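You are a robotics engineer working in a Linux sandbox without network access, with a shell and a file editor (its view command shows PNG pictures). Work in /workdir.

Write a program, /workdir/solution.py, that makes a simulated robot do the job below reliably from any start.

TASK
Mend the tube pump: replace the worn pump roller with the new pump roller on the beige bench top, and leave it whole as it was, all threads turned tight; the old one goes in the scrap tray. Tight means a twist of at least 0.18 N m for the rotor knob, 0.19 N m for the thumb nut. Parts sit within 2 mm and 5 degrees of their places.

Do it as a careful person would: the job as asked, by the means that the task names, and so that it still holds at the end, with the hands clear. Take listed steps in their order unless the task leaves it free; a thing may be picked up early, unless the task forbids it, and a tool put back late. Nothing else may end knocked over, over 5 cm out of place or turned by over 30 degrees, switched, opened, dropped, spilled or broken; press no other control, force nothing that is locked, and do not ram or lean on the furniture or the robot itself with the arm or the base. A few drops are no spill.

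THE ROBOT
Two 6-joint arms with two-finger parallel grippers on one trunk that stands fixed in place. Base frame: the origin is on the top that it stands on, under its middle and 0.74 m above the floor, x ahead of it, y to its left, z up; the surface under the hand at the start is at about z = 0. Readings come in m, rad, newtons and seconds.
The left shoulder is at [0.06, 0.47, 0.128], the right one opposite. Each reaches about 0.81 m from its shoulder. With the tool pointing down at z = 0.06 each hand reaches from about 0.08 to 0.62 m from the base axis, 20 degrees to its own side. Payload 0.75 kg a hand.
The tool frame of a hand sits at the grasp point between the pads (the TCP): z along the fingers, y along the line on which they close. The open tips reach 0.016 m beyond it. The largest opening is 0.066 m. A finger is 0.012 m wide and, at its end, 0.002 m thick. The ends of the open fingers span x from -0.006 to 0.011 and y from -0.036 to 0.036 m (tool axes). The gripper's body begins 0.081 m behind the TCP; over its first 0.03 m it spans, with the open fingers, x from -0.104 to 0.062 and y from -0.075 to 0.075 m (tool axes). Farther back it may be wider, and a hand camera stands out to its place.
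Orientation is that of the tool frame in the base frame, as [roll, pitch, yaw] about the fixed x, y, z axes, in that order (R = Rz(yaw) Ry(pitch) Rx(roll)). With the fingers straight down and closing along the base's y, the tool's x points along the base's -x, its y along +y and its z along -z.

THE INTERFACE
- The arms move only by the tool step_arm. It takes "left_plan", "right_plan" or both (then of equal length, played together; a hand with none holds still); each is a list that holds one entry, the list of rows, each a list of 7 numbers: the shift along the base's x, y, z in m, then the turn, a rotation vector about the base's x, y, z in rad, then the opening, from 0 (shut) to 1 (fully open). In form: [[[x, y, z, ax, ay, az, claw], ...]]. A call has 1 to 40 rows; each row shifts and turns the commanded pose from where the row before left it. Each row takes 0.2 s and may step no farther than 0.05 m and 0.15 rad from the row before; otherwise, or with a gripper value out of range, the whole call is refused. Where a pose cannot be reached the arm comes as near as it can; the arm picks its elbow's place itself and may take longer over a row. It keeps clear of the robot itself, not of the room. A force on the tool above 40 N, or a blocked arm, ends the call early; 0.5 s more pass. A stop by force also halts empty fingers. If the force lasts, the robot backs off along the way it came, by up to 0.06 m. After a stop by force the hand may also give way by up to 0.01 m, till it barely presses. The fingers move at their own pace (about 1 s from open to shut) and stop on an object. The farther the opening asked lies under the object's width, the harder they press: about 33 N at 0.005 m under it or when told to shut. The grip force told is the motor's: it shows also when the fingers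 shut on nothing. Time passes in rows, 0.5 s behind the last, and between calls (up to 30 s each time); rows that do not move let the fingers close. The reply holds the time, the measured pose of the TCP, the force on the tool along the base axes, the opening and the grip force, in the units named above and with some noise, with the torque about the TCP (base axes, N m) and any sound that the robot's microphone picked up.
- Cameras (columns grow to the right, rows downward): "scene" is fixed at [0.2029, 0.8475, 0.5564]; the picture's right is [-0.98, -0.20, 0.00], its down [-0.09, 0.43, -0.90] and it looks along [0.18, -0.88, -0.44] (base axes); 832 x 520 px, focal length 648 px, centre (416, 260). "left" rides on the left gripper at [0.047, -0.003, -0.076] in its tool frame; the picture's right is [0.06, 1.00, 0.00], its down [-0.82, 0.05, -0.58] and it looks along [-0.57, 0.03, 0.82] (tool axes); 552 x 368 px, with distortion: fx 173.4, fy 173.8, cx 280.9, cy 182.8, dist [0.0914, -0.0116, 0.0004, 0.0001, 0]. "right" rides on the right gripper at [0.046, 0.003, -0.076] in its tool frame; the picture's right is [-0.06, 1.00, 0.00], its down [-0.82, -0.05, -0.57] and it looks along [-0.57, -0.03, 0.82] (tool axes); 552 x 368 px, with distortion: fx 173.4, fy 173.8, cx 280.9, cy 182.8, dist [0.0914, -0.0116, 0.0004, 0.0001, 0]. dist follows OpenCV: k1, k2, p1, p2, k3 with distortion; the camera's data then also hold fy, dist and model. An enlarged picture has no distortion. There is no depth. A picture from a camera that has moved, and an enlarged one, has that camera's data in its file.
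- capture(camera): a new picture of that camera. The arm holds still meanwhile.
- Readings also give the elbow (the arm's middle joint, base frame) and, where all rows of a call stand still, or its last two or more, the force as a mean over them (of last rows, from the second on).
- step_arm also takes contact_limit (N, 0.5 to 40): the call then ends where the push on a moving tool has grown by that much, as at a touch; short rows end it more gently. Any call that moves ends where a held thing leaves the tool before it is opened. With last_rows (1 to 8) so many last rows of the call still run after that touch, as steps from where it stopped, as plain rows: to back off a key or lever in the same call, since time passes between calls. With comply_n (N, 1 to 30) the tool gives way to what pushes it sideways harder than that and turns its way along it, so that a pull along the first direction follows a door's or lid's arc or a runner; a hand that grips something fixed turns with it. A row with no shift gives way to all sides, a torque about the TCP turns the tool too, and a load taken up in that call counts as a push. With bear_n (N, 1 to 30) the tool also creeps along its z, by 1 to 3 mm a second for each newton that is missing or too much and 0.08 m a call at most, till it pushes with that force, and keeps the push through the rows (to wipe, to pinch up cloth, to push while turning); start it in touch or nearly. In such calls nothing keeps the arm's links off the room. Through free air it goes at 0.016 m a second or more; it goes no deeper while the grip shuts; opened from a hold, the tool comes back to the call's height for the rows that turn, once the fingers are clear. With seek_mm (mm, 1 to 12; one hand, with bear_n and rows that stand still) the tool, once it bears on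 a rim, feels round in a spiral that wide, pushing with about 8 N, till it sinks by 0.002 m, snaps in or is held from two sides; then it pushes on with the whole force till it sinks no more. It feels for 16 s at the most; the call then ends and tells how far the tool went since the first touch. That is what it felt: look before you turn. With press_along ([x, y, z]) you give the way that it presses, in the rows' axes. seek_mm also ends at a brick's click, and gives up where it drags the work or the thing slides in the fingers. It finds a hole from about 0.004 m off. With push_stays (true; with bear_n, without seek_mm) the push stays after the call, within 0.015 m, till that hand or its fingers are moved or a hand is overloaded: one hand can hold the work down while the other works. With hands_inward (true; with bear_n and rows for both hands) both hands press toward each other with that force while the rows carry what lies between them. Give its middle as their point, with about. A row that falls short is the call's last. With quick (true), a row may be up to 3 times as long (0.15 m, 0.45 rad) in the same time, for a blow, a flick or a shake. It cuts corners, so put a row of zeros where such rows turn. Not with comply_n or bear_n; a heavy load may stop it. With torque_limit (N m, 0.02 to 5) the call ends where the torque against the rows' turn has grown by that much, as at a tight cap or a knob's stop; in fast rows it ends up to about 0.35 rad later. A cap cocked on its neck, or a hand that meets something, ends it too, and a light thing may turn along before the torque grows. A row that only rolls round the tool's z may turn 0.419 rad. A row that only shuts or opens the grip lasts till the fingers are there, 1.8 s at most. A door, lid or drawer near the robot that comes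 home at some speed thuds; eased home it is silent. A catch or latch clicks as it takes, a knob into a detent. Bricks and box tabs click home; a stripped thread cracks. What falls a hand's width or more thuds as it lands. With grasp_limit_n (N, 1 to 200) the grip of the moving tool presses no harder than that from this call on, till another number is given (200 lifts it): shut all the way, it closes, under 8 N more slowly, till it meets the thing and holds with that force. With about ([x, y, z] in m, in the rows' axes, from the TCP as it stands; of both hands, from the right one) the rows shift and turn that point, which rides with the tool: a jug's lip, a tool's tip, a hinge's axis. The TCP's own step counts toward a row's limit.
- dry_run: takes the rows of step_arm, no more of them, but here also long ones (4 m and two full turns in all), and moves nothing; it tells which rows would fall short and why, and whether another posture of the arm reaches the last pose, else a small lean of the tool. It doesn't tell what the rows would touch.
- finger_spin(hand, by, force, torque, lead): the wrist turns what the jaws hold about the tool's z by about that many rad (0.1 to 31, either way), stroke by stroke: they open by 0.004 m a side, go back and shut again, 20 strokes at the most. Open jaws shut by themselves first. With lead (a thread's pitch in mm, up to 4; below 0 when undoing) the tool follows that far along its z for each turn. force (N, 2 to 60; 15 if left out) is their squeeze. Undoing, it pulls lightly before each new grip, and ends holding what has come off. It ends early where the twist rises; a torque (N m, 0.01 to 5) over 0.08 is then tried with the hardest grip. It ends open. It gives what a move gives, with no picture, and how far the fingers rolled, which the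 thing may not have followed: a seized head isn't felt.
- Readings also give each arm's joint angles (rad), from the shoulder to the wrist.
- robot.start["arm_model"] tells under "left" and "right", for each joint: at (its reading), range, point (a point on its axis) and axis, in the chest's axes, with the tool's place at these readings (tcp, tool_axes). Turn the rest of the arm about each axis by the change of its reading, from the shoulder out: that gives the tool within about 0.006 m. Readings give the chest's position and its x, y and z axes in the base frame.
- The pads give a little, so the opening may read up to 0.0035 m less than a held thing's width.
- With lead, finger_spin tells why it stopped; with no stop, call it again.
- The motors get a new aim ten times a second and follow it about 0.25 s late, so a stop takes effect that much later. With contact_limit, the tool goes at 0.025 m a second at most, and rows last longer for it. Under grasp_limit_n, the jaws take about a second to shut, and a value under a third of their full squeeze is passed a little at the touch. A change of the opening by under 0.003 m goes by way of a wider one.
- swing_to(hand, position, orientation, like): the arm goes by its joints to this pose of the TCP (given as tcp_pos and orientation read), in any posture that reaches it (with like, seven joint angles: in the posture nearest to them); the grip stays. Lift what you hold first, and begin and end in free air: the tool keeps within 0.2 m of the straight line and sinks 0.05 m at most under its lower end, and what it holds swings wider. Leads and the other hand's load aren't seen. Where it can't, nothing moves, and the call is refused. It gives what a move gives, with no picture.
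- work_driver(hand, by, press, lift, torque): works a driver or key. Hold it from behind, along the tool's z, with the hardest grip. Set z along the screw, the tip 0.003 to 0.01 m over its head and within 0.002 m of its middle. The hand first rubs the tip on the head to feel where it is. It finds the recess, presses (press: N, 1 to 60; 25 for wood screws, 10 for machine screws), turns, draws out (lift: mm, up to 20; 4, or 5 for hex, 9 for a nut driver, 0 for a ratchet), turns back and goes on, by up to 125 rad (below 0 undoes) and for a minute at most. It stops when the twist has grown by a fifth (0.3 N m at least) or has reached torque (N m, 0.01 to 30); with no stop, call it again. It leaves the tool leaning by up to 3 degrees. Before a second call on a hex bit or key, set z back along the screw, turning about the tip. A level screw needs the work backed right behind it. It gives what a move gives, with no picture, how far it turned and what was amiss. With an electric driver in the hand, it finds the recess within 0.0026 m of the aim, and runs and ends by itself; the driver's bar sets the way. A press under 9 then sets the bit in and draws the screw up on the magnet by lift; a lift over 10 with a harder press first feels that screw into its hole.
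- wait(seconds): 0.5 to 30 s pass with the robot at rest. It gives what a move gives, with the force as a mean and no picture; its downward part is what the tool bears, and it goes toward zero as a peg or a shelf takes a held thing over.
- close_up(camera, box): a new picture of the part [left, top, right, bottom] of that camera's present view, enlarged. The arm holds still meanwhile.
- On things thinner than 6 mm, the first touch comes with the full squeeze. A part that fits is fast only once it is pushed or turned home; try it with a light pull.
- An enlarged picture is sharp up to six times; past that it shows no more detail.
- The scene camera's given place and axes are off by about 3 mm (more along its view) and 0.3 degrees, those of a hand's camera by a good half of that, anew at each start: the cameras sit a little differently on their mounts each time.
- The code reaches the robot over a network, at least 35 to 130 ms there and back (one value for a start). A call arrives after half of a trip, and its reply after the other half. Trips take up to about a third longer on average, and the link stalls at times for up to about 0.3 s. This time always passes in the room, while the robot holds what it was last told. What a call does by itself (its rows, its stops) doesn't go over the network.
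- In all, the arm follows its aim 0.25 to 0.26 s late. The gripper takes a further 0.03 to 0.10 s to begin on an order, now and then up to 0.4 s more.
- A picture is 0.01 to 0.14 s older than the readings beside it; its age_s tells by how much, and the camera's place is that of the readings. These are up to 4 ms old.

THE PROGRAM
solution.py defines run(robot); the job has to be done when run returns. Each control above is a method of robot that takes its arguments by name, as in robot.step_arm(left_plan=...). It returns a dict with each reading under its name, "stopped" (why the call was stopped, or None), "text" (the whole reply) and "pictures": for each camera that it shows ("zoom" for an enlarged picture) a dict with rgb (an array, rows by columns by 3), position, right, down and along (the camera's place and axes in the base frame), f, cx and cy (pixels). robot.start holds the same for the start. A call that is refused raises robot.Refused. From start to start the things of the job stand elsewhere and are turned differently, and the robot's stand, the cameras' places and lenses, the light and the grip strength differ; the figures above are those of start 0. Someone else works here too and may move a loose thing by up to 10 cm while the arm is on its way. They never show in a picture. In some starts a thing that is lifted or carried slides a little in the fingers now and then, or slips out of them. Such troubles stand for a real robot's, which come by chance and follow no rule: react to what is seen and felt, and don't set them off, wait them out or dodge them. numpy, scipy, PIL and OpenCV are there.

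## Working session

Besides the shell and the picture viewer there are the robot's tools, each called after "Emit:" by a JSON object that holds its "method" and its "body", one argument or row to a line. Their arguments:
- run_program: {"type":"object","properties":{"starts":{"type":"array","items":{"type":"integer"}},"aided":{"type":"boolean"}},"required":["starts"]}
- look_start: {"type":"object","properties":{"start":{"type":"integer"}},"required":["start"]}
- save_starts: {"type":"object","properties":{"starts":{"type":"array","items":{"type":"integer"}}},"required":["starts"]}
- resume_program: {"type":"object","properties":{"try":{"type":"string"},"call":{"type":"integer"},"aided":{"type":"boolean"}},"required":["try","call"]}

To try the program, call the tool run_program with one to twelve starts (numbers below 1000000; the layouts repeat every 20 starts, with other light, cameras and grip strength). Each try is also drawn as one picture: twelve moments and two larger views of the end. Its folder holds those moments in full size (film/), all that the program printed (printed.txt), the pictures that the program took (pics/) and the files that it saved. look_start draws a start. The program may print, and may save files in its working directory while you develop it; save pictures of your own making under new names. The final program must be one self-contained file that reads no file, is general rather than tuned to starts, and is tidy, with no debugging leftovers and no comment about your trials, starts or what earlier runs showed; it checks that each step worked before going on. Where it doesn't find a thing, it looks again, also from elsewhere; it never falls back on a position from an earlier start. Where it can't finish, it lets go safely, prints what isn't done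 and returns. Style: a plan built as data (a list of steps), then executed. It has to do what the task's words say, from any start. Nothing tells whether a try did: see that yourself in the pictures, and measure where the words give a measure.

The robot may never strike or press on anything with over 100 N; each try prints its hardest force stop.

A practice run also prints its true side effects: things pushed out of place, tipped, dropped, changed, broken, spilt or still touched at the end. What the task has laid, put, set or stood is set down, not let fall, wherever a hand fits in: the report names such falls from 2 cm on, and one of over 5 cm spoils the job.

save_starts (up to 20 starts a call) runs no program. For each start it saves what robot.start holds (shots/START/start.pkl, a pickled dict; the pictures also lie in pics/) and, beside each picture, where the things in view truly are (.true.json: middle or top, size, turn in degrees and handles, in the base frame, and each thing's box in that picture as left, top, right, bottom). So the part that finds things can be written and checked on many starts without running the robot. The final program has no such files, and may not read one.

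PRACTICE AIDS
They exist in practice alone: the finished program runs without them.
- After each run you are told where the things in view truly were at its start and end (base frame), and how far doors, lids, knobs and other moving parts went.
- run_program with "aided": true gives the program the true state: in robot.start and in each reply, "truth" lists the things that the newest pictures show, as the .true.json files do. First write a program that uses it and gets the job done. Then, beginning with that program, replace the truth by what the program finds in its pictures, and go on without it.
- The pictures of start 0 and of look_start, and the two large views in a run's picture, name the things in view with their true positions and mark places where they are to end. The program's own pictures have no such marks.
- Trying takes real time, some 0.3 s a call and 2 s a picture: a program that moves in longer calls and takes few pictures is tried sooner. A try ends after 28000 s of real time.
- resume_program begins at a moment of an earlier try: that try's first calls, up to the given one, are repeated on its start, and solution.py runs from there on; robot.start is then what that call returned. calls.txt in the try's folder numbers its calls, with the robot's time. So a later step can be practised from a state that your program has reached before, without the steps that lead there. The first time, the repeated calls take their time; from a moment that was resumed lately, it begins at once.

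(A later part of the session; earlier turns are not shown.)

```bash
cd /workdir; ls; ls dev runs; wc -l dev/*.py
```

```text
dev
pics
runs
shots
solution.py
start0
tmp
dev:
base0.py
hook.py
k0.py
m1.py
m2.py
m3.py
m4.py
m5.py
m6.py
m7.py
p1_geom.py
p2_vision.py
p3_arm.py
v0.py
x1.py
x2.py

runs:
002_start4
003_start11
004_start13
005_start17
005_start6
005_start7
006_start13
007_start13
008_start13
009_start11
009_start13
010_start13
   27 dev/base0.py
   30 dev/hook.py
   28 dev/k0.py
   15 dev/m1.py
   14 dev/m2.py
   67 dev/m3.py
   28 dev/m4.py
   49 dev/m5.py
   16 dev/m6.py
   26 dev/m7.py
   77 dev/p1_geom.py
  212 dev/p2_vision.py
  213 dev/p3_arm.py
   41 dev/v0.py
   17 dev/x1.py
   35 dev/x2.py
  895 total
```

```bash
cd /workdir; cat dev/p1_geom.py dev/p2_vision.py
```

```text
import cv2
import numpy as np
from scipy.optimize import least_squares
from scipy.spatial.transform import Rotation

inv, norm = np.linalg.inv, np.linalg.norm
UP = np.array([0.0, 0.0, 1.0])


class Trouble(Exception):
    """A step did not work."""


# ---------------------------------------------------------------- geometry

def frame(place=(0, 0, 0), turn=(0, 0, 0)):
    """Pose matrix from a position and a rotation vector."""
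    pose = np.eye(4)
    pose[:3, :3] = cv2.Rodrigues(np.array(turn, float))[0]
    pose[:3, 3] = place
    return pose


def upright(x, y, z=0.0, yaw=0.0):
    return frame((x, y, z), (0, 0, yaw))


def shifted(pose, shift):
    return frame(shift) @ pose


def apply(pose, points):
    return np.asarray(points, float) @ pose[:3, :3].T + pose[:3, 3]


def between(start, goal):
    """Shift and rotation vector, along the base axes, that lead from one pose to another."""
    turn = Rotation.from_matrix(goal[:3, :3] @ start[:3, :3].T).as_rotvec()
    return goal[:3, 3] - start[:3, 3], turn


def heading(pose):
    return np.arctan2(pose[1, 0], pose[0, 0])


def tilt(pose):
    return np.arccos(np.clip(pose[2, 2], -1, 1))


def wrapped(angle, period=2 * np.pi):
    return (angle + period / 2) % period - period / 2


def pointing_down(place, yaw=0.0, lean=0.0):
    """Tool pose with the camera facing along `yaw`; `lean` tips the wrist to the camera's side."""
    return frame(place, (0, 0, yaw)) @ frame(turn=(0, -lean, 0)) @ np.diag([-1.0, 1, -1, 1])


def block(low, high, rounding=0.0):
    """Corner points of a box with rounded edges."""
    ways = np.array([(i, j, 3 - i - j) for i in range(4) for j in range(4 - i)], float)
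    ways /= norm(ways, axis=1, keepdims=True)
    middle, half = np.add(low, high) / 2, np.subtract(high, low) / 2
    signs = [(x, y, z) for x in (-1, 1) for y in (-1, 1) for z in (-1, 1)]
    return np.vstack([middle + np.array(s) * (half - rounding + rounding * ways) for s in signs])


def ring(radius, z, x=0.0, y=0.0, count=48):
    angle = np.arange(count) * 2 * np.pi / count
    return np.c_[x + radius * np.cos(angle), y + radius * np.sin(angle), np.full(count, z)]


def drum(radius, foot, top, bevel=0.0, x=0.0, y=0.0):
    """Corner points of an upright cylinder with bevelled rims."""
    rims = ((radius - bevel, foot), (radius, foot + bevel), (radius, top - bevel), (radius - bevel, top))
    return np.vstack([ring(r, z, x, y) for r, z in rims])


# ---------------------------------------------------------------- fitting outlines to pictures

BENCH_COLOUR = np.array([190.0, 178.0, 148.0])
FINGER_TIP = np.array([(0.01325, 0.0235, -0.02), (0.00835, 0.0016, 0.016), (0.00835, -0.0001, 0.016),
                       (-0.00167, -0.0001, 0.016), (-0.01115, 0.0025, -0.01)])
FINGER_BACK = np.array([(-0.024, 0.006, -0.045), (-0.024, 0.045, -0.045), (0.015, 0.045, -0.035)])


def tealness(rgb):
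    return (rgb[..., 1] + rgb[..., 2] - 2 * rgb[..., 0]) / (rgb.sum(-1) + 30)


def redness(rgb):
    return (rgb[..., 0] - rgb[..., 1]) / (rgb.sum(-1) + 30)


def sample(image, pixels):
    grid = np.asarray(pixels, np.float32).reshape(len(pixels), -1, 2)
    found = cv2.remap(image, grid, None, cv2.INTER_LINEAR, borderMode=cv2.BORDER_REPLICATE)
    return found.reshape(pixels.shape[:-1] + image.shape[2:])


class View:
    """An undistorted picture with the pose of its camera."""

    def __init__(self, picture, camera, gains):
        self.rgb = (picture["rgb"] * gains).astype(np.float32)
        self.height, self.width = self.rgb.shape[:2]
        self.focal = picture["f"]
        self.centre = np.array([picture["cx"], picture["cy"]]) - 0.5
        self.camera = camera
        self.hidden = np.zeros((self.height, self.width), np.uint8)

    def project(self, points):
        local = apply(inv(self.camera), points)
        return local[..., :2] / np.maximum(local[..., 2:], 0.005) * self.focal + self.centre

    def on_level(self, pixels, z):
        """Where the rays through these pixels meet the level z."""
        flat = (np.asarray(pixels, float) - self.centre) / self.focal
        rays = np.concatenate([flat, np.ones_like(flat[..., :1])], -1) @ self.camera[:3, :3].T
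        return self.camera[:3, 3] + rays * (z - self.camera[2, 3]) / np.minimum(rays[..., 2:], -1e-3)

    def shows(self, pixels, margin=3):
        u, v = pixels[..., 0], pixels[..., 1]
        inside = (u > margin) & (u < self.width - 1 - margin) & (v > margin) & (v < self.height - 1 - margin)
        rows, columns = np.clip(v, 0, self.height - 1).astype(int), np.clip(u, 0, self.width - 1).astype(int)
        return inside & (self.hidden[rows, columns] == 0)

    def cover(self, points, grow=0):
        """Mask of the pixels that a convex body takes up."""
        mask = np.zeros_like(self.hidden)
        hull = cv2.convexHull(np.clip(self.project(points), -5000, 5000).round().astype(np.int32))
        cv2.fillConvexPoly(mask, hull, 1)
        if grow:
            cv2.polylines(mask, [hull], True, int(grow > 0), 2 * abs(grow))
        return mask

    def hide(self, points, grow=4):
        self.hidden |= self.cover(points, grow)

    def outline(self, points, spacing=4.0):
        """Points along the silhouette of a convex body, with their outward normals in the picture."""
        pixels = self.project(points)
        first = cv2.convexHull(pixels.astype(np.float32), returnPoints=False)[:, 0]
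        second = np.roll(first, -1)
        sides = pixels[second] - pixels[first]
        lengths = norm(sides, axis=1) + 1e-9
        marks = np.r_[0, np.cumsum(lengths)]
        along = np.arange(0, min(marks[-1], 20000) - 1e-6, spacing)
        side = np.searchsorted(marks, along, side="right") - 1
        share = ((along - marks[side]) / lengths[side])[:, None]
        normals = np.c_[sides[side, 1], -sides[side, 0]] / lengths[side, None]
        return points[first[side]] * (1 - share) + points[second[side]] * share, normals


# Edge rules: from the colours just inside and just outside of an edge, how well it suits a body.

def teal_on_white(inner, outer):
    suits = (tealness(inner) > 0.12) & (tealness(outer) < tealness(inner) - 0.05)
    return (outer[..., 0] - inner[..., 0]) * suits


def white_on_teal(inner, outer):
    return teal_on_white(outer, inner)


def dark(inner, outer):
    return (outer.max(-1) - inner.max(-1)) * (inner.max(-1) < 125)


def orange(inner, outer):
    return 400 * (redness(inner) - redness(outer)) * (redness(inner) > 0.09)


def white(inner, outer):
    blue_share = [c[..., 2] / (c.sum(-1) + 1) for c in (inner, outer)]
    return 0.5 * (inner[..., 2] - outer[..., 2]) + 700 * (np.minimum(blue_share[0], 0.34) - np.minimum(blue_share[1], 0.34))


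def find_edges(view, pixels, normals, rule, reach):
    """Offset along each normal to the best edge within reach, and that edge's strength."""
    steps = np.arange(-reach - 4, reach + 4.1, 0.5)
    line = pixels[:, None] + normals[:, None] * steps[None, :, None]
    across = normals[:, None, ::-1] * (-1, 1)
    colours = sum(sample(view.rgb, line + k * across) for k in (-1, 0, 1)) / 3
    wide = rule(colours[:, :-8], colours[:, 8:])
    steps = steps[4:-4]
    sharp = norm(colours[:, 6:-2] - colours[:, 2:-6], axis=-1)
    score = np.sqrt(np.maximum(wide, 0) * sharp) * (1 - 0.4 * (steps / (reach + 2)) ** 2)
    best, row = np.argmax(score[:, 4:-4], axis=1) + 4, np.arange(len(pixels))
    near = best[:, None] + np.arange(-2, 3)
    peak = near[row, np.argmax(sharp[row[:, None], near], axis=1)]
    before, at, after = (sharp[row, peak + k] for k in (-2, 0, 2))
    fine = np.clip(0.5 * (before - after) / np.minimum(before - 2 * at + after, -1e-6), -0.6, 0.6)
    return steps[peak] + fine, wide[row, best]


def silhouette(bodies, joined=False):
    """Edge source for convex bodies, each with its rule; joined bodies have no edges between them."""
    def source(view, pose):
        placed = [apply(pose, points) for points, _ in bodies]
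        covers = [view.cover(points, 2) for points in placed] if joined else []
        for index, (points, (_, rule)) in enumerate(zip(placed, bodies)):
            rim, normals = view.outline(points)
            pixels = view.project(rim)
            keep = view.shows(pixels)
            for cover in covers[:index] + covers[index + 1:]:
                keep &= sample(cover, pixels) == 0
            yield rim[keep], normals[keep], rule
    return source


def finger_edges(gap):
    """Edge source for the two fingertips, in the tool's frame."""
    def source(view, pose):
        for side in (-1, 1):
            corners = apply(pose, (FINGER_TIP + (0, gap / 2, 0)) * (1, side, 1))
            pixels = view.project(corners)
            for first, low, high in ((0, 0.5, 0.9), (2, 0.15, 0.85), (3, 0.1, 0.6)):
                way = pixels[first + 1] - pixels[first]
                normal = side * np.array([-way[1], way[0]]) / norm(way)
                share = np.linspace(low, high, 16)[:, None]
                yield corners[first] + share * (corners[first + 1] - corners[first]), np.tile(normal, (16, 1)), dark
    return source


class Fit:
    """A body's pose, refined until its edges lie on those in the pictures.

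    `freedom` holds how far the pose may be off along and about its own axes. `share` is the part
    of the visible outline that was found in place, `count` the number of those edge points.
    """

    def __init__(self, views, source, pose, freedom, reaches=(8, 5, 3, 2), strength=14):
        freedom = np.maximum(freedom, 1e-7)
        self.pose, self.share, self.count = pose, 0.0, 0
        change = np.zeros(6)
        for reach in reaches:
            slopes, offsets, total = [np.zeros((0, 6))], [np.zeros(0)], 0
            for view in views:
                for points, normals, rule in source(view, self.pose):
                    if len(points):
                        offset, found = find_edges(view, view.project(points), normals, rule, reach)
                        slopes.append(self._slopes(view, points, normals)[found > strength])
                        offsets.append(offset[found > strength])
                        total += len(points)
            slopes, offsets, step = np.vstack(slopes), np.concatenate(offsets), np.zeros(6)
            for width in np.linspace(reach, 0.3 + reach / 8, 6):
                weights = 1 / (1 + ((offsets - slopes @ step) / width) ** 2) ** 2
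                stiffness = slopes.T @ (slopes * weights[:, None]) + np.diag(freedom ** -2.0)
                step = np.linalg.solve(stiffness, slopes.T @ (weights * offsets) - change / freedom ** 2)
            change += step
            self.pose = self.pose @ frame(step[:3], step[3:])
            self.count = int(np.sum(abs(offsets - slopes @ step) < 1.2))
            self.share = self.count / max(total, 1)

    def _slopes(self, view, points, normals):
        """How far each edge point moves along its normal as the pose changes."""
        local = apply(inv(view.camera), points)
        flat = local[:, :2] / local[:, 2:]
        pull = np.c_[normals, -np.sum(normals * flat, axis=1)] * view.focal / local[:, 2:]
        pull = pull @ view.camera[:3, :3].T @ self.pose[:3, :3]
        return np.c_[pull, np.cross(apply(inv(self.pose), points), pull)]


# ---------------------------------------------------------------- the pump

PLATE = block((-0.064, -0.05, 0.066), (0.064, 0.046, 0.072), 0.002)
CLAMPS = [block((x - 0.0075, -0.048, 0.071), (x + 0.0075, -0.038, 0.089), 0.001) for x in (-0.0315, 0.0315)]
PUMP_EDGES = silhouette([(PLATE, teal_on_white)] + [(clamp, white_on_teal) for clamp in CLAMPS])


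def fit_pump(view, guess, lost=False):
    """The pump's pose from its teal plate; if `lost`, the guess may be off by centimetres."""
    if lost:
        teal = cv2.GaussianBlur(np.clip(tealness(view.rgb) / 0.08 - 1.2, 0, 1), (0, 0), 2)
        shifts = np.stack(np.meshgrid(*[np.arange(-0.13, 0.131, 0.008) * view.focal] * 2), -1).reshape(-1, 1, 2)
        options = []
        for yaw in np.radians([-8, -4, 0, 4, 8]):
            pose = guess @ upright(0, 0, 0, yaw)
            rim, normals = view.outline(apply(pose, PLATE), 6)
            pixels = view.project(rim) + shifts
            score = ((sample(teal, pixels - 4 * normals) - sample(teal, pixels + 4 * normals)) * view.shows(pixels)).sum(1)
            options.append((score.max(), shifts[score.argmax(), 0], pose))
        _, shift, pose = max(options, key=lambda option: option[0])
        middle = apply(pose, (0, 0, 0.072))
        guess = shifted(pose, view.on_level(view.project(middle) + shift, middle[2]) - middle)
    freedom = [0.01] * 3 + [0.05] * 3 if lost else [0.003] * 3 + [0.006] * 3
    return Fit([view], PUMP_EDGES, guess, freedom, (12, 10, 6, 4, 3, 2) if lost else (12, 8, 4, 2), 22)
```

```bash
cd /workdir; cat dev/p3_arm.py dev/hook.py
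```

```text
# ---------------------------------------------------------------- the arms

JOINTS = [0, 1, 3, 4, 5, 6]
WIDEST = 0.066
WRIST = 0.2


def camera_of(picture):
    pose = frame(picture["position"])
    pose[:3, :3] = Rotation.from_matrix(np.array([picture[k] for k in ("right", "down", "along")]).T).as_matrix()
    return pose


class Arm:
    """One arm with its camera. Poses are true ones: the readings, corrected by what the camera saw."""

    def __init__(self, robot, readings, side):
        self.robot, self.readings, self.side = robot, readings, side
        model, chest = robot.start["arm_model"][side], np.array(robot.start["chest position"])
        self.rest, self.limits = np.array(model["at"])[JOINTS], np.array(model["range"])[JOINTS]
        self.axes = np.array(model["axis"])[JOINTS]
        self.axes /= norm(self.axes, axis=1, keepdims=True)
        self.pivots = np.array(model["point"])[JOINTS] + chest
        self.rest_pose = frame(np.array(model["tcp"]) + chest)
        self.rest_pose[:3, :3] = Rotation.from_matrix(np.array(model["tool_axes"]).T).as_matrix()
        self.shoulder = self.pivots[1]
        self.lens = {k: v for k, v in robot.start["pictures"][side].items() if k != "rgb"}
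        self.size = robot.start["pictures"][side]["rgb"].shape[1::-1]
        self.given_mount = inv(self.read_pose) @ camera_of(self.lens)
        self.mount = self.given_mount
        self.offsets = np.zeros(6)
        self.gains = np.ones(3)
        self.claw = 1.0
        self.command = self.read_pose

    # -- readings and kinematics

    def reading(self, name):
        return np.array(self.readings[f"{self.side}_{name}"])

    @property
    def joints(self):
        return self.reading("joint angles")[JOINTS]

    @property
    def gap(self):
        return float(self.reading("finger_gap"))

    @property
    def read_pose(self):
        pose = frame(self.reading("tcp_pos"))
        pose[:3, :3] = Rotation.from_euler("xyz", self.reading("orientation")).as_matrix()
        return pose

    @property
    def pose(self):
        return self.correction(self.joints, self.offsets) @ self.read_pose

    def correction(self, joints, offsets):
        return self.forward(joints + offsets)[0] @ inv(self.forward(joints)[0])

    def forward(self, joints):
        """Tool pose and Jacobian at these joint angles."""
        carried, axes, pivots = np.eye(4), [], []
        for axis, pivot, angle in zip(self.axes, self.pivots, joints - self.rest):
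            axes.append(carried[:3, :3] @ axis)
            pivots.append(apply(carried, pivot))
            turn = frame(turn=axis * angle)
            turn[:3, 3] = pivot - turn[:3, :3] @ pivot
            carried = carried @ turn
        pose = carried @ self.rest_pose
        return pose, np.c_[np.cross(axes, pose[:3, 3] - np.array(pivots)), axes].T

    def solve(self, pose):
        """Joint readings at which the tool truly has this pose, or None."""
        joints = self.rest.copy()
        for _ in range(30):
            now, jacobian = self.forward(joints)
            error = np.concatenate(between(now, pose))
            if norm(error) < 2e-5:
                joints = wrapped(joints - self.offsets)
                inside = np.all((joints > self.limits[:, 0] + 0.05) & (joints < self.limits[:, 1] - 0.05))
                return joints if inside else None
            step = jacobian.T @ np.linalg.solve(jacobian @ jacobian.T + 1e-5 * np.eye(6), error)
            joints += step / max(1, abs(step).max() / 0.5)
        return None

    # -- moving

    def call(self, control, **arguments):
        reply = getattr(self.robot, control)(**arguments)
        self.readings.update({k: v for k, v in reply.items() if k.startswith(("left_", "right_"))})
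        return reply

    def rows(self, shift, turn=(0, 0, 0), pace=0.03):
        count = int(max(1, np.ceil(norm(shift) / pace), np.ceil(norm(turn) / 0.13)))
        return [[*(np.r_[shift, turn] / count).tolist(), self.claw]] * count

    def play(self, rows, **options):
        """Run rows and keep track of the commanded pose. False if they were cut short."""
        for first in range(0, len(rows), 40):
            reply = self.call("step_arm", **{f"{self.side}_plan": [rows[first:first + 40]]}, **options)
            self.report = reply["text"]
            if reply["stopped"] or "out of reach" in self.report:
                self.command = self.read_pose
                return False
            for row in rows[first:first + 40]:
                self.command[:3, :3] = frame(turn=row[3:6])[:3, :3] @ self.command[:3, :3]
                self.command[:3, 3] += row[:3]
        return True

    def roll_rows(self, angle, pace=0.41):
        """Rows that turn the last joint alone; a positive angle drives a thread in."""
        count = int(max(1, np.ceil(abs(angle) / pace)))
        return [[0, 0, 0, *(self.command[:3, 2] * angle / count).tolist(), self.claw]] * count

    def nudge(self, shift, turn=(0, 0, 0), pace=0.03, **options):
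        return self.play(self.rows(shift, turn, pace), **options)

    def travel(self, *poses, pace=0.03):
        """Through these poses in one go."""
        rows, last = [], self.pose
        for pose in poses:
            rows += self.rows(*between(last, pose), pace)
            last = pose
        return self.play(rows)

    def settle(self, pose, point=(0, 0, 0), slack=0.0006, slack_z=0.0015, slack_turn=0.02, tries=7):
        """Correct the command until `point` of the tool is where it is at this pose.

        The last millimetre sideways is made by tipping the wrist, whose steps are finer than the arm's.
        """
        for attempt in range(tries + 1):
            now = self.pose
            miss, turn = apply(pose, point) - apply(now, point), between(now, pose)[1]
            level = norm(turn[:2]) < slack_turn
            if norm(miss[:2]) < slack and abs(miss[2]) < slack_z and level and abs(turn[2]) < slack_turn / 2:
                return True
            if attempt == tries:
                return False
            if level and norm(miss[:2]) < 0.002:
                lever = apply(now, point) - apply(now, (0, 0, -WRIST))
                tip = np.cross(lever, miss * (1, 1, 0)) / (lever @ lever) * (norm(miss[:2]) > slack / 2)
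                rise = UP * miss[2] * (abs(miss[2]) > slack_z / 2)
                self.nudge(rise + np.cross(tip, now[:3, 2] * WRIST), tip + UP * turn[2])
            else:
                self.nudge(between(now, pose)[0], turn)

    def set_gap(self, gap, **options):
        self.claw = float(np.clip(gap / WIDEST, 0, 1))
        return self.nudge((0, 0, 0), **options)

    # -- looking

    def raw_pixels(self, points):
        local = apply(inv(self.pose @ self.mount), points)
        flat = np.clip(local[:, :2] / np.maximum(local[:, 2:], 0.01), -1.6, 1.6)
        square = np.sum(flat ** 2, axis=1, keepdims=True)
        k1, k2 = self.lens.get("dist", (0, 0))[:2]
        return flat * (1 + k1 * square + k2 * square ** 2) * self.lens["f"] + (self.lens["cx"], self.lens["cy"])

    def look(self, points=None, margin=12):
        """A picture enlarged to just hold these points, or of the whole view."""
        size = np.array(self.size)
        low, high = np.zeros(2), size
        if points is not None:
            pixels = np.clip(self.raw_pixels(points), 0, size)
            span = size * np.clip(np.max((np.ptp(pixels, axis=0) + 2 * margin) / size), 1 / 5, 1)
            low = np.clip((pixels.min(0) + pixels.max(0) - span) / 2, 0, size - span)
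            high = low + span
        reply = self.call("close_up", camera=self.side, box=[int(round(v)) for v in (*low, *high)])
        picture = reply["pictures"]["zoom"]
        read_pose = camera_of(picture) @ inv(self.given_mount)
        tool = self.correction(self.joints, self.offsets) @ read_pose
        view = View(picture, tool @ self.mount, self.gains)
        view.tool, view.read_pose, view.joints = tool, read_pose, self.joints
        for side in (-1, 1):
            view.hide(apply(tool, (np.vstack([FINGER_TIP, FINGER_BACK]) + (0, self.gap / 2, 0)) * (1, side, 1)))
        return view

    def calibrate_camera(self):
        """Over bare bench: the colour balance from the bench, the camera's mount from the fingertips."""
        view = self.look(apply(self.pose, [(0.016, -0.045, 0.016), (-0.012, 0.045, 0)]))
        balance = BENCH_COLOUR / np.median(view.rgb[view.hidden == 0], axis=0)
        self.gains = self.gains * balance
        view.rgb *= balance.astype(np.float32)
        fit = Fit([view], finger_edges(self.gap), view.tool, [0.004] * 3 + [0] * 3, (30, 20, 10, 5, 3), 40)
        if fit.share < 0.55:
            return False
        self.mount = inv(fit.pose) @ view.camera
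        return True


def calibrate_joints(sightings, pump):
    """The arms' joint offsets and the pump's place from sightings (arm, view, pump in the camera's frame)."""
    arms = list({arm: None for arm, _, _ in sightings})
    usual = np.radians([1, 1, 1, 3, 3, 3])

    def misfit(values):
        errors = [values[3:] / np.tile(usual, len(arms))]
        for arm, view, seen in sightings:
            offsets = values[3:].reshape(-1, 6)[arms.index(arm)]
            camera = arm.correction(view.joints, offsets) @ view.read_pose @ arm.mount
            shift, turn = between(camera, upright(values[0], values[1], 0, values[2]) @ inv(seen))
            errors += [shift / 0.001, turn / 0.004]
        return np.concatenate(errors)

    values = least_squares(misfit, np.r_[pump[:2, 3], heading(pump), np.zeros(6 * len(arms))], loss="soft_l1").x
    for arm, offsets in zip(arms, values[3:].reshape(-1, 6)):
        arm.offsets = offsets
    return upright(values[0], values[1], 0, values[2])


# ======== dev only ========
import pickle, os, time
np.set_printoptions(suppress=True, linewidth=200, precision=4)
class Spy:
    def __init__(s, robot, n=0): s._r=robot; s.start=robot.start; s.Refused=robot.Refused; s.n=n; s.log=[]; s.truth=robot.start.get('truth')
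    def __getattr__(s, name):
        def f(**k):
            t0=time.time(); r=getattr(s._r,name)(**k); s.n+=1; r['wall']=time.time()-t0; s.t=r.get('t',getattr(s,'__dict__').get('t',0))
            if r.get('truth'): s.truth=r['truth']
            if name=='step_arm' and (extra(r) or r['stopped']): print('   !',s.n,r['stopped'],extra(r))
            s.log.append((s.n,name,k,{a:b for a,b in r.items() if a!='pictures'})); return r
        return f
def mm(v): return np.round(np.array(v)*1000,1).tolist()
def dg(v): return np.round(np.degrees(v),1).tolist()
def show(T): return f'{mm(T[:3,3])} tilt {dg(T[:2,2])} yaw {dg(heading(T))}'
def extra(r): return ' | '.join(l for l in r['text'].split('\n') if not l.startswith(('left_','right_','left joints allow','right joints allow','chest','t:')))
def state(name,obj,robot):
    G=globals()
    class P(pickle.Pickler):
        def persistent_id(s,o):
            if o is robot: return 'robot'
            n=getattr(o,'__name__',None)
            if isinstance(n,str) and G.get(n) is o and getattr(o,'__module__','')==__name__: return n
    P(open(f'state_{name}.pkl','wb')).dump((robot.n,obj)); print('STATE',name,'call',robot.n)
def restore(path,robot):
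    G=globals()
    class U(pickle.Unpickler):
        def persistent_load(s,i): return robot if i=='robot' else G[i]
    robot.n,obj=U(open(path,'rb')).load(); return obj
```

```bash
cd /workdir; cat dev/x1.py dev/x2.py
```

```text
def setup(robot):
    rd=dict(robot.start); L,R=Arm(robot,rd,'left'),Arm(robot,rd,'right')
    t=[t for t in robot.start['truth'] if t['name']=='pump drive'][0]; pump=upright(*t['centre'][:2],0,np.radians(t['yaw']))
    S=[]
    for a,sg in((R,-1),(L,1)):
        a.home=pointing_down((.17,sg*.3,.25)); a.travel(a.home); print(a.calibrate_camera(),mm(a.mount[:3,3]-a.given_mount[:3,3]),a.gains)
    for a,sg in((R,-1),(L,1)):
        for p,yaw in(((-sg*.07,-.04,.22),0),((-sg*.06,-.03,.2),sg*.4)):
            a.travel(pointing_down(apply(pump,p),heading(pump)+np.pi/2+yaw))
            v=a.look(apply(pump,PLATE),25); f=fit_pump(v,pump,True); print(a.side,f.share,f.count,show(f.pose)); S.append((a,v,inv(v.camera)@f.pose))
        a.travel(a.home)
    pump=calibrate_joints(S,pump); print(show(pump),dg(L.offsets),dg(R.offsets))
    return L,R,pump
def relook(a,pump):
    v=a.look(apply(pump,PLATE)); f=fit_pump(v,pump); print('  pump',round(f.share,2),f.count,show(f.pose@frame((0,0,.115)))); return f.pose
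def tr(robot,name): print('  truth',[(t['centre'],t['yaw'],t['tilt']) for t in robot.truth if t['name']==name])
def st(a,pump,r=None): print('  at',show(inv(pump)@a.pose@np.diag([-1,1,-1,1])),'gap',a.gap,a.reading('grasp_force'),'F',a.reading('ft_force'),a.reading('torque'),*( [r['stopped'],extra(r)] if isinstance(r,dict) else []))
def run(robot):
    robot=Spy(robot); t0=time.time()
    try: go(robot,t0)
    finally: pickle.dump(robot.log,open('log.pkl','wb'))
NUT=silhouette([(drum(.0065,0,.033,.0005),dark),(drum(.0128,.032,.044,.001),dark)],True)
def go(robot,t0):
    L,R,pump=restore('/workdir/runs/009_start13/state_c.pkl',robot); a=L
    p=a.read_pose; print(a.nudge((0,0,-.01),pace=.003,contact_limit=.5),mm(a.read_pose[:3,3]-p[:3,3]))
    a.play(a.roll_rows(a.joints[5]-2.5)); print(a.joints); a.play(a.roll_rows(3.14)); print(a.joints);  a.play(a.roll_rows(a.joints[5]-1)); print(a.joints)
    flip=np.diag([-1.,1,-1,1]); held=frame((0,0,.038))@flip
    def inhand(held):
        v=a.look(apply(a.pose,[(-.02,-.02,0),(.02,.02,.06)])); f=Fit([v],NUT,v.tool@held,[.003,.003,.002,.03,.1,0],(25,12,6,3,2)); h=inv(v.tool)@f.pose; print('  held',round(f.share,2),f.count,show(flip@h)); tr(robot,'thumb nut'); return h
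    held=inhand(held)
    def tool(x,y,z,yaw=0): return upright(x,y,z,yaw)@inv(held)
    a.travel(tool(.19,.25,.012)); a.settle(tool(.19,.25,.008),held[:3,3],.002,.003)
    for i in range(12):
        a.nudge((0,0,-.002)); print('  foot',show(a.pose@held),a.reading('ft_force'))
        if a.reading('ft_force')[2]>4: break
    P=a.pose@held; a.nudge((0,0,.002)); a.set_gap(.04); a.nudge((0,0,.03))
    v=a.look(apply(P,drum(.025,0,.044))); f=Fit([v],NUT,upright(*P[:3,3]),[.004]*3+[.01,.01,0],(25,12,6,3,2)); print('  bench',round(f.share,2),f.count,show(f.pose)); tr(robot,'thumb nut')
    G=f.pose@pointing_down((0,0,.038)); a.travel(G,pace=.015); n=robot.n; print(a.settle(G),robot.n-n); a.set_gap(0,grasp_limit_n=12); held=inv(a.pose)@f.pose; print(a.gap,show(flip@held))
    a.nudge((0,0,.14)); held=inhand(held)
    def seat(z,yaw=np.pi/2): return pump@upright(-.05,0,z,yaw)@inv(held)
    a.travel(shifted(seat(.14),(0,0,0))); pump=relook(a,pump); held=inhand(held)
    a.play(a.roll_rows(a.joints[5]-2.85)); yaw=heading(inv(pump)@a.pose@held); a.travel(seat(.124,yaw),pace=.01);  n=robot.n; print(a.settle(seat(.123,yaw),held[:3,3]),robot.n-n); 
    state('d',(L,R,pump,held),robot)
    def foot(): print('  foot',show(inv(pump)@a.pose@held),a.reading('ft_force'),a.reading('torque'),a.gap)
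    for i in range(12):
        a.nudge((0,0,-.002)); foot()
        if a.reading('ft_force')[2]>4: break
    a.look(apply(a.pose,[(-.02,-.02,0),(.02,.02,.06)])); tr(robot,'thumb nut')
    for i in range(4): a.play(a.roll_rows(5.7/4)); foot()
    a.look(apply(a.pose,[(-.02,-.02,0),(.02,.02,.06)])); tr(robot,'thumb nut')
    for i in range(4): a.nudge((0,0,.003)); foot()
    state('e',(L,R,pump,held),robot)
```

View /workdir/start0/pics/000_scene.png

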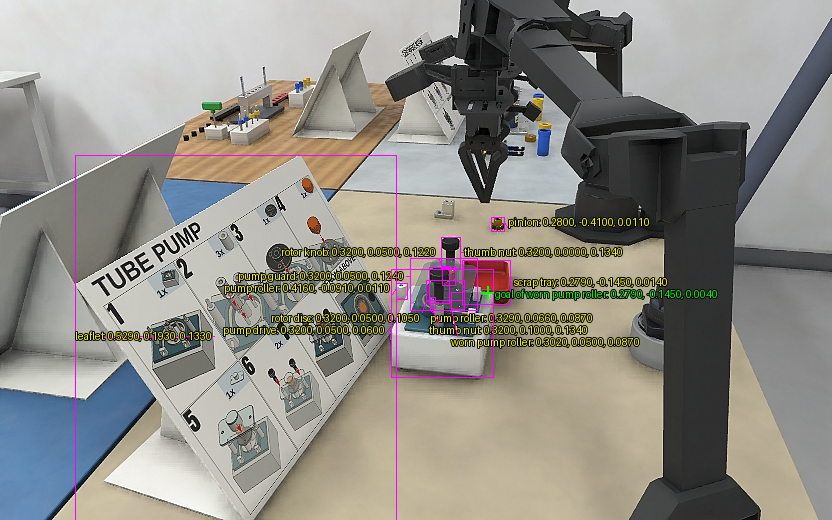

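```bash
cd /workdir; ls runs/010_start13 runs/010_start13/pics runs/009_start13/pics; cat runs/010_start13/printed.txt; cat shots/0/pics/*scene.true.json | head -c 3500
```

```text
runs/009_start13/pics:
000_left.json
000_left.png
000_right.json
000_right.png
000_scene.json
000_scene.png
002_zoom.json
002_zoom.png
004_zoom.json
004_zoom.png
007_zoom.json
007_zoom.png
009_zoom.json
009_zoom.png
013_zoom.json
013_zoom.png
015_zoom.json
015_zoom.png
026_zoom.json
026_zoom.png
041_zoom.json
041_zoom.png
060_zoom.json
060_zoom.png
079_zoom.json
079_zoom.png
083_zoom.json
083_zoom.png

runs/010_start13:
calls.txt
film
film.png
log.pkl
pics
printed.txt
solution.py
state_d.pkl
state_e.pkl

runs/010_start13/pics:
084_zoom.json
084_zoom.png
090_zoom.json
090_zoom.png
101_zoom.json
101_zoom.png
108_zoom.json
108_zoom.png
110_zoom.json
110_zoom.png
111_zoom.json
111_zoom.png
119_zoom.json
119_zoom.png
124_zoom.json
124_zoom.png
   ! 67 stopped in row 4 (left hand): the force on the tool changed by as much as was asked; the commanded pose now lies on the row's line, as far along as the tool got stopped in row 4 (left hand): the force on the tool changed by as much as was asked; the commanded pose now lies on the row's line, as far along as the tool got
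False [-2.6, 1.8, -7.3]
[ 0.998 -0.319  2.053  0.002  1.389  2.501]
[ 0.979 -0.318  2.049  0.028  1.395 -0.651]
[ 0.983 -0.318  2.049  0.019  1.386  0.998]
  held 0.9 85 [-1.7, 0.4, -35.3] tilt [3.5, -0.6] yaw 0.0
  truth [([0.207, 0.252, 0.169], -85.0, 3), ([0.32, 0.0, 0.134], -90.0, 0)]
  foot [189.4, 248.5, 6.3] tilt [-0.4, 0.8] yaw -0.1 [-0.8 -0.1  1.2]
  foot [189.2, 248.9, 4.8] tilt [-0.5, 0.9] yaw -0.1 [ 0.1 -0.6  1.3]
  foot [188.9, 249.8, 2.5] tilt [-0.5, 0.8] yaw -0.1 [ 0.  -0.3  1.6]
  foot [189.3, 249.2, 1.1] tilt [-0.5, 0.8] yaw -0.1 [-0.1  1.2  6.7]
  bench 0.9 105 [188.7, 249.4, 1.9] tilt [-0.2, 0.2] yaw 0.0
  truth [([0.194, 0.25, 0.022], -85.0, 0), ([0.32, 0.0, 0.134], -90.0, 0)]
True 2
0.0246 [0.0, -0.5, -38.2] tilt [-0.3, 0.1] yaw -0.2
  held 0.88 82 [0.3, -0.0, -39.1] tilt [0.1, 0.2] yaw -0.2
  truth [([0.193, 0.251, 0.155], -85.0, 1), ([0.32, 0.0, 0.134], -90.0, 0)]
  pump 0.72 263 [317.6, 49.2, 114.9] tilt [0.1, 0.1] yaw -88.1
  held 0.9 84 [0.3, -0.0, -39.1] tilt [0.1, 0.2] yaw -0.2
  truth [([0.319, 0.097, 0.163], -83.0, 0), ([0.32, 0.0, 0.134], -90.0, 0)]
True 1
STATE d call 93
  foot [-50.5, -0.2, 120.2] tilt [0.1, 0.3] yaw -166.0 [ 0.7 -1.7 -0.1] [ 0.06  0.03 -0.01] 0.0246
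  foot [-50.2, 0.0, 120.0] tilt [0.0, 0.3] yaw -166.0 [ 0.2 -1.   0.7] [0.06 0.02 0.  ] 0.0246
  foot [-49.8, -0.3, 118.9] tilt [-0.0, 0.3] yaw -166.0 [-1.5  1.3  9.3] [0.1  0.01 0.01] 0.0246
  truth [([0.32, 0.1, 0.14], 21.0, 0), ([0.32, 0.0, 0.134], -90.0, 0)]
  foot [-50.0, -1.3, 118.7] tilt [-1.0, 0.8] yaw 112.9 [-1.5  2.4  8.1] [0.16 0.06 0.01] 0.0246
  foot [-50.1, -1.2, 118.0] tilt [-1.2, 1.9] yaw 30.7 [-2.9  3.9  3.4] [ 0.04 -0.16  0.  ] 0.0246
  foot [-50.5, -1.2, 117.7] tilt [-0.3, 1.8] yaw -50.4 [-0.6 -0.4  1.9] [ 0.05  0.07 -0.01] 0.0245
  foot [-50.1, -0.4, 117.2] tilt [0.1, 0.7] yaw -132.0 [-1.   1.5  9.3] [0.08 0.08 0.02] 0.0246
  truth [([0.32, 0.1, 0.139], 58.0, 0), ([0.32, 0.0, 0.134], -90.0, 0)]
  foot [-50.1, -0.5, 117.2] tilt [0.1, 0.7] yaw -132.2 [ 1.  -2.   3.9] [0.01 0.04 0.04] 0.0245
  foot [-50.1, -0.5, 117.3] tilt [0.1, 0.7] yaw -132.3 [ 0.1 -2.1 -5.1] [-0.18  0.    0.01] 0.0245
  foot [-50.2, -0.5, 117.4] tilt [0.3, 0.8] yaw -132.3 [  2.2  -3.7 -10.4] [-0.16 -0.05 -0.02] 0.0245
  foot [-51.1, -1.0, 117.7] tilt [0.6, 0.9] yaw -132.4 [  2.1  -2.7 -12.5] [-0.11 -0.04 -0.03] 0.0246
STATE e call 106
{"time_s": 0.0, "things": [{"name": "pump roller", "centre": [0.416, -0.091, 0.011], "size": [0.018, 0.018, 0.022], "yaw": 25.0, "tilt": 0, "foot_top_z": [0.0, 0.022], "box": [396, 283, 407, 299]}, {"name": "pump roller", "centre": [0.329, 0.034, 0.087], "size": [0.018, 0.018, 0.022], "yaw": -90.0, "tilt": 0, "foot_top_z": [0.076, 0.098]}, {"name": "pump roller", "centre": [0.329, 0.066, 0.087], "size": [0.018, 0.018, 0.022], "yaw": -90.0, "tilt": 0, "foot_top_z": [0.076, 0.098], "box": [430, 297, 435, 308]}, {"name": "rotor disc", "centre": [0.32, 0.05, 0.105], "size": [0.054, 0.054, 0.013], "yaw": -90.0, "tilt": 0, "foot_top_z": [0.099, 0.112], "box":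 [426, 280, 464, 300]}, {"name": "pump guard", "centre": [0.32, 0.05, 0.124], "size": [0.124, 0.08, 0.034], "yaw": -90.0, "tilt": 0, "foot_top_z": [0.107, 0.141], "box": [410, 258, 477, 310]}, {"name": "rotor knob", "centre": [0.32, 0.05, 0.122], "size": [0.028, 0.028, 0.02], "yaw": -90.0, "tilt": 0, "foot_top_z": [0.112, 0.132], "box": [442, 266, 455, 285]}, {"name": "thumb nut", "centre": [0.32, 0.1, 0.134], "size": [0.026, 0.026, 0.044], "yaw": -90.0, "tilt": 0, "foot_top_z": [0.112, 0.156], "box": [429, 267, 449, 303]}, {"name": "thumb nut", "centre": [0.32, 0.0, 0.134], "size": [0.026, 0.026, 0.044], "yaw": -90.0, "tilt": 0, "foot_top_z": [0.112, 0.156], "box": [441, 237, 460, 268]}, {"name": "worn pump roller", "centre": [0.302, 0.05, 0.087], "size": [0.018, 0.018, 0.022], "yaw": -90.0, "tilt": 0, "foot_top_z": [0.076, 0.098], "box": [451, 292, 464, 309]}, {"name": "pump scrap", "top": [0.279, -0.145, 0.004], "size": [0.104, 0.074], "yaw": -84.0}, {"name": "pump drive", "centre": [0.32, 0.05, 0.06], "size": [0.14, 0.13, 0.119], "yaw": -90.0, "tilt": 0, "foot_top_z": [0.0, 0.119], "box": [391, 269, 493, 377]}, {"name": "scrap tray", "centre": [0.279, -0.145, 0.014], "size": [0.11, 0.08, 0.028], "yaw": -84.0, "tilt": 0, "foot_top_z": [0.0, 0.028], "box": [462, 260, 510, 304]}, {"name": "leaflet", "centre": [0.529, 0.193, 0.133], "size": [0.42, 0.193, 0.265], "yaw": -99.0, "tilt": 0, "foot_top_z": [0.0, 0.265], "box": [75, 155, 396, 520]}, {"name": "pinion", "centre": [0.28, -0.41, 0.011], "size": [0.028, 0.028, 0.022], "yaw": -88.0, "tilt": 0, "foot_top_z": [0.0, 0.022], "box": [491, 217, 504, 231]}]}
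```

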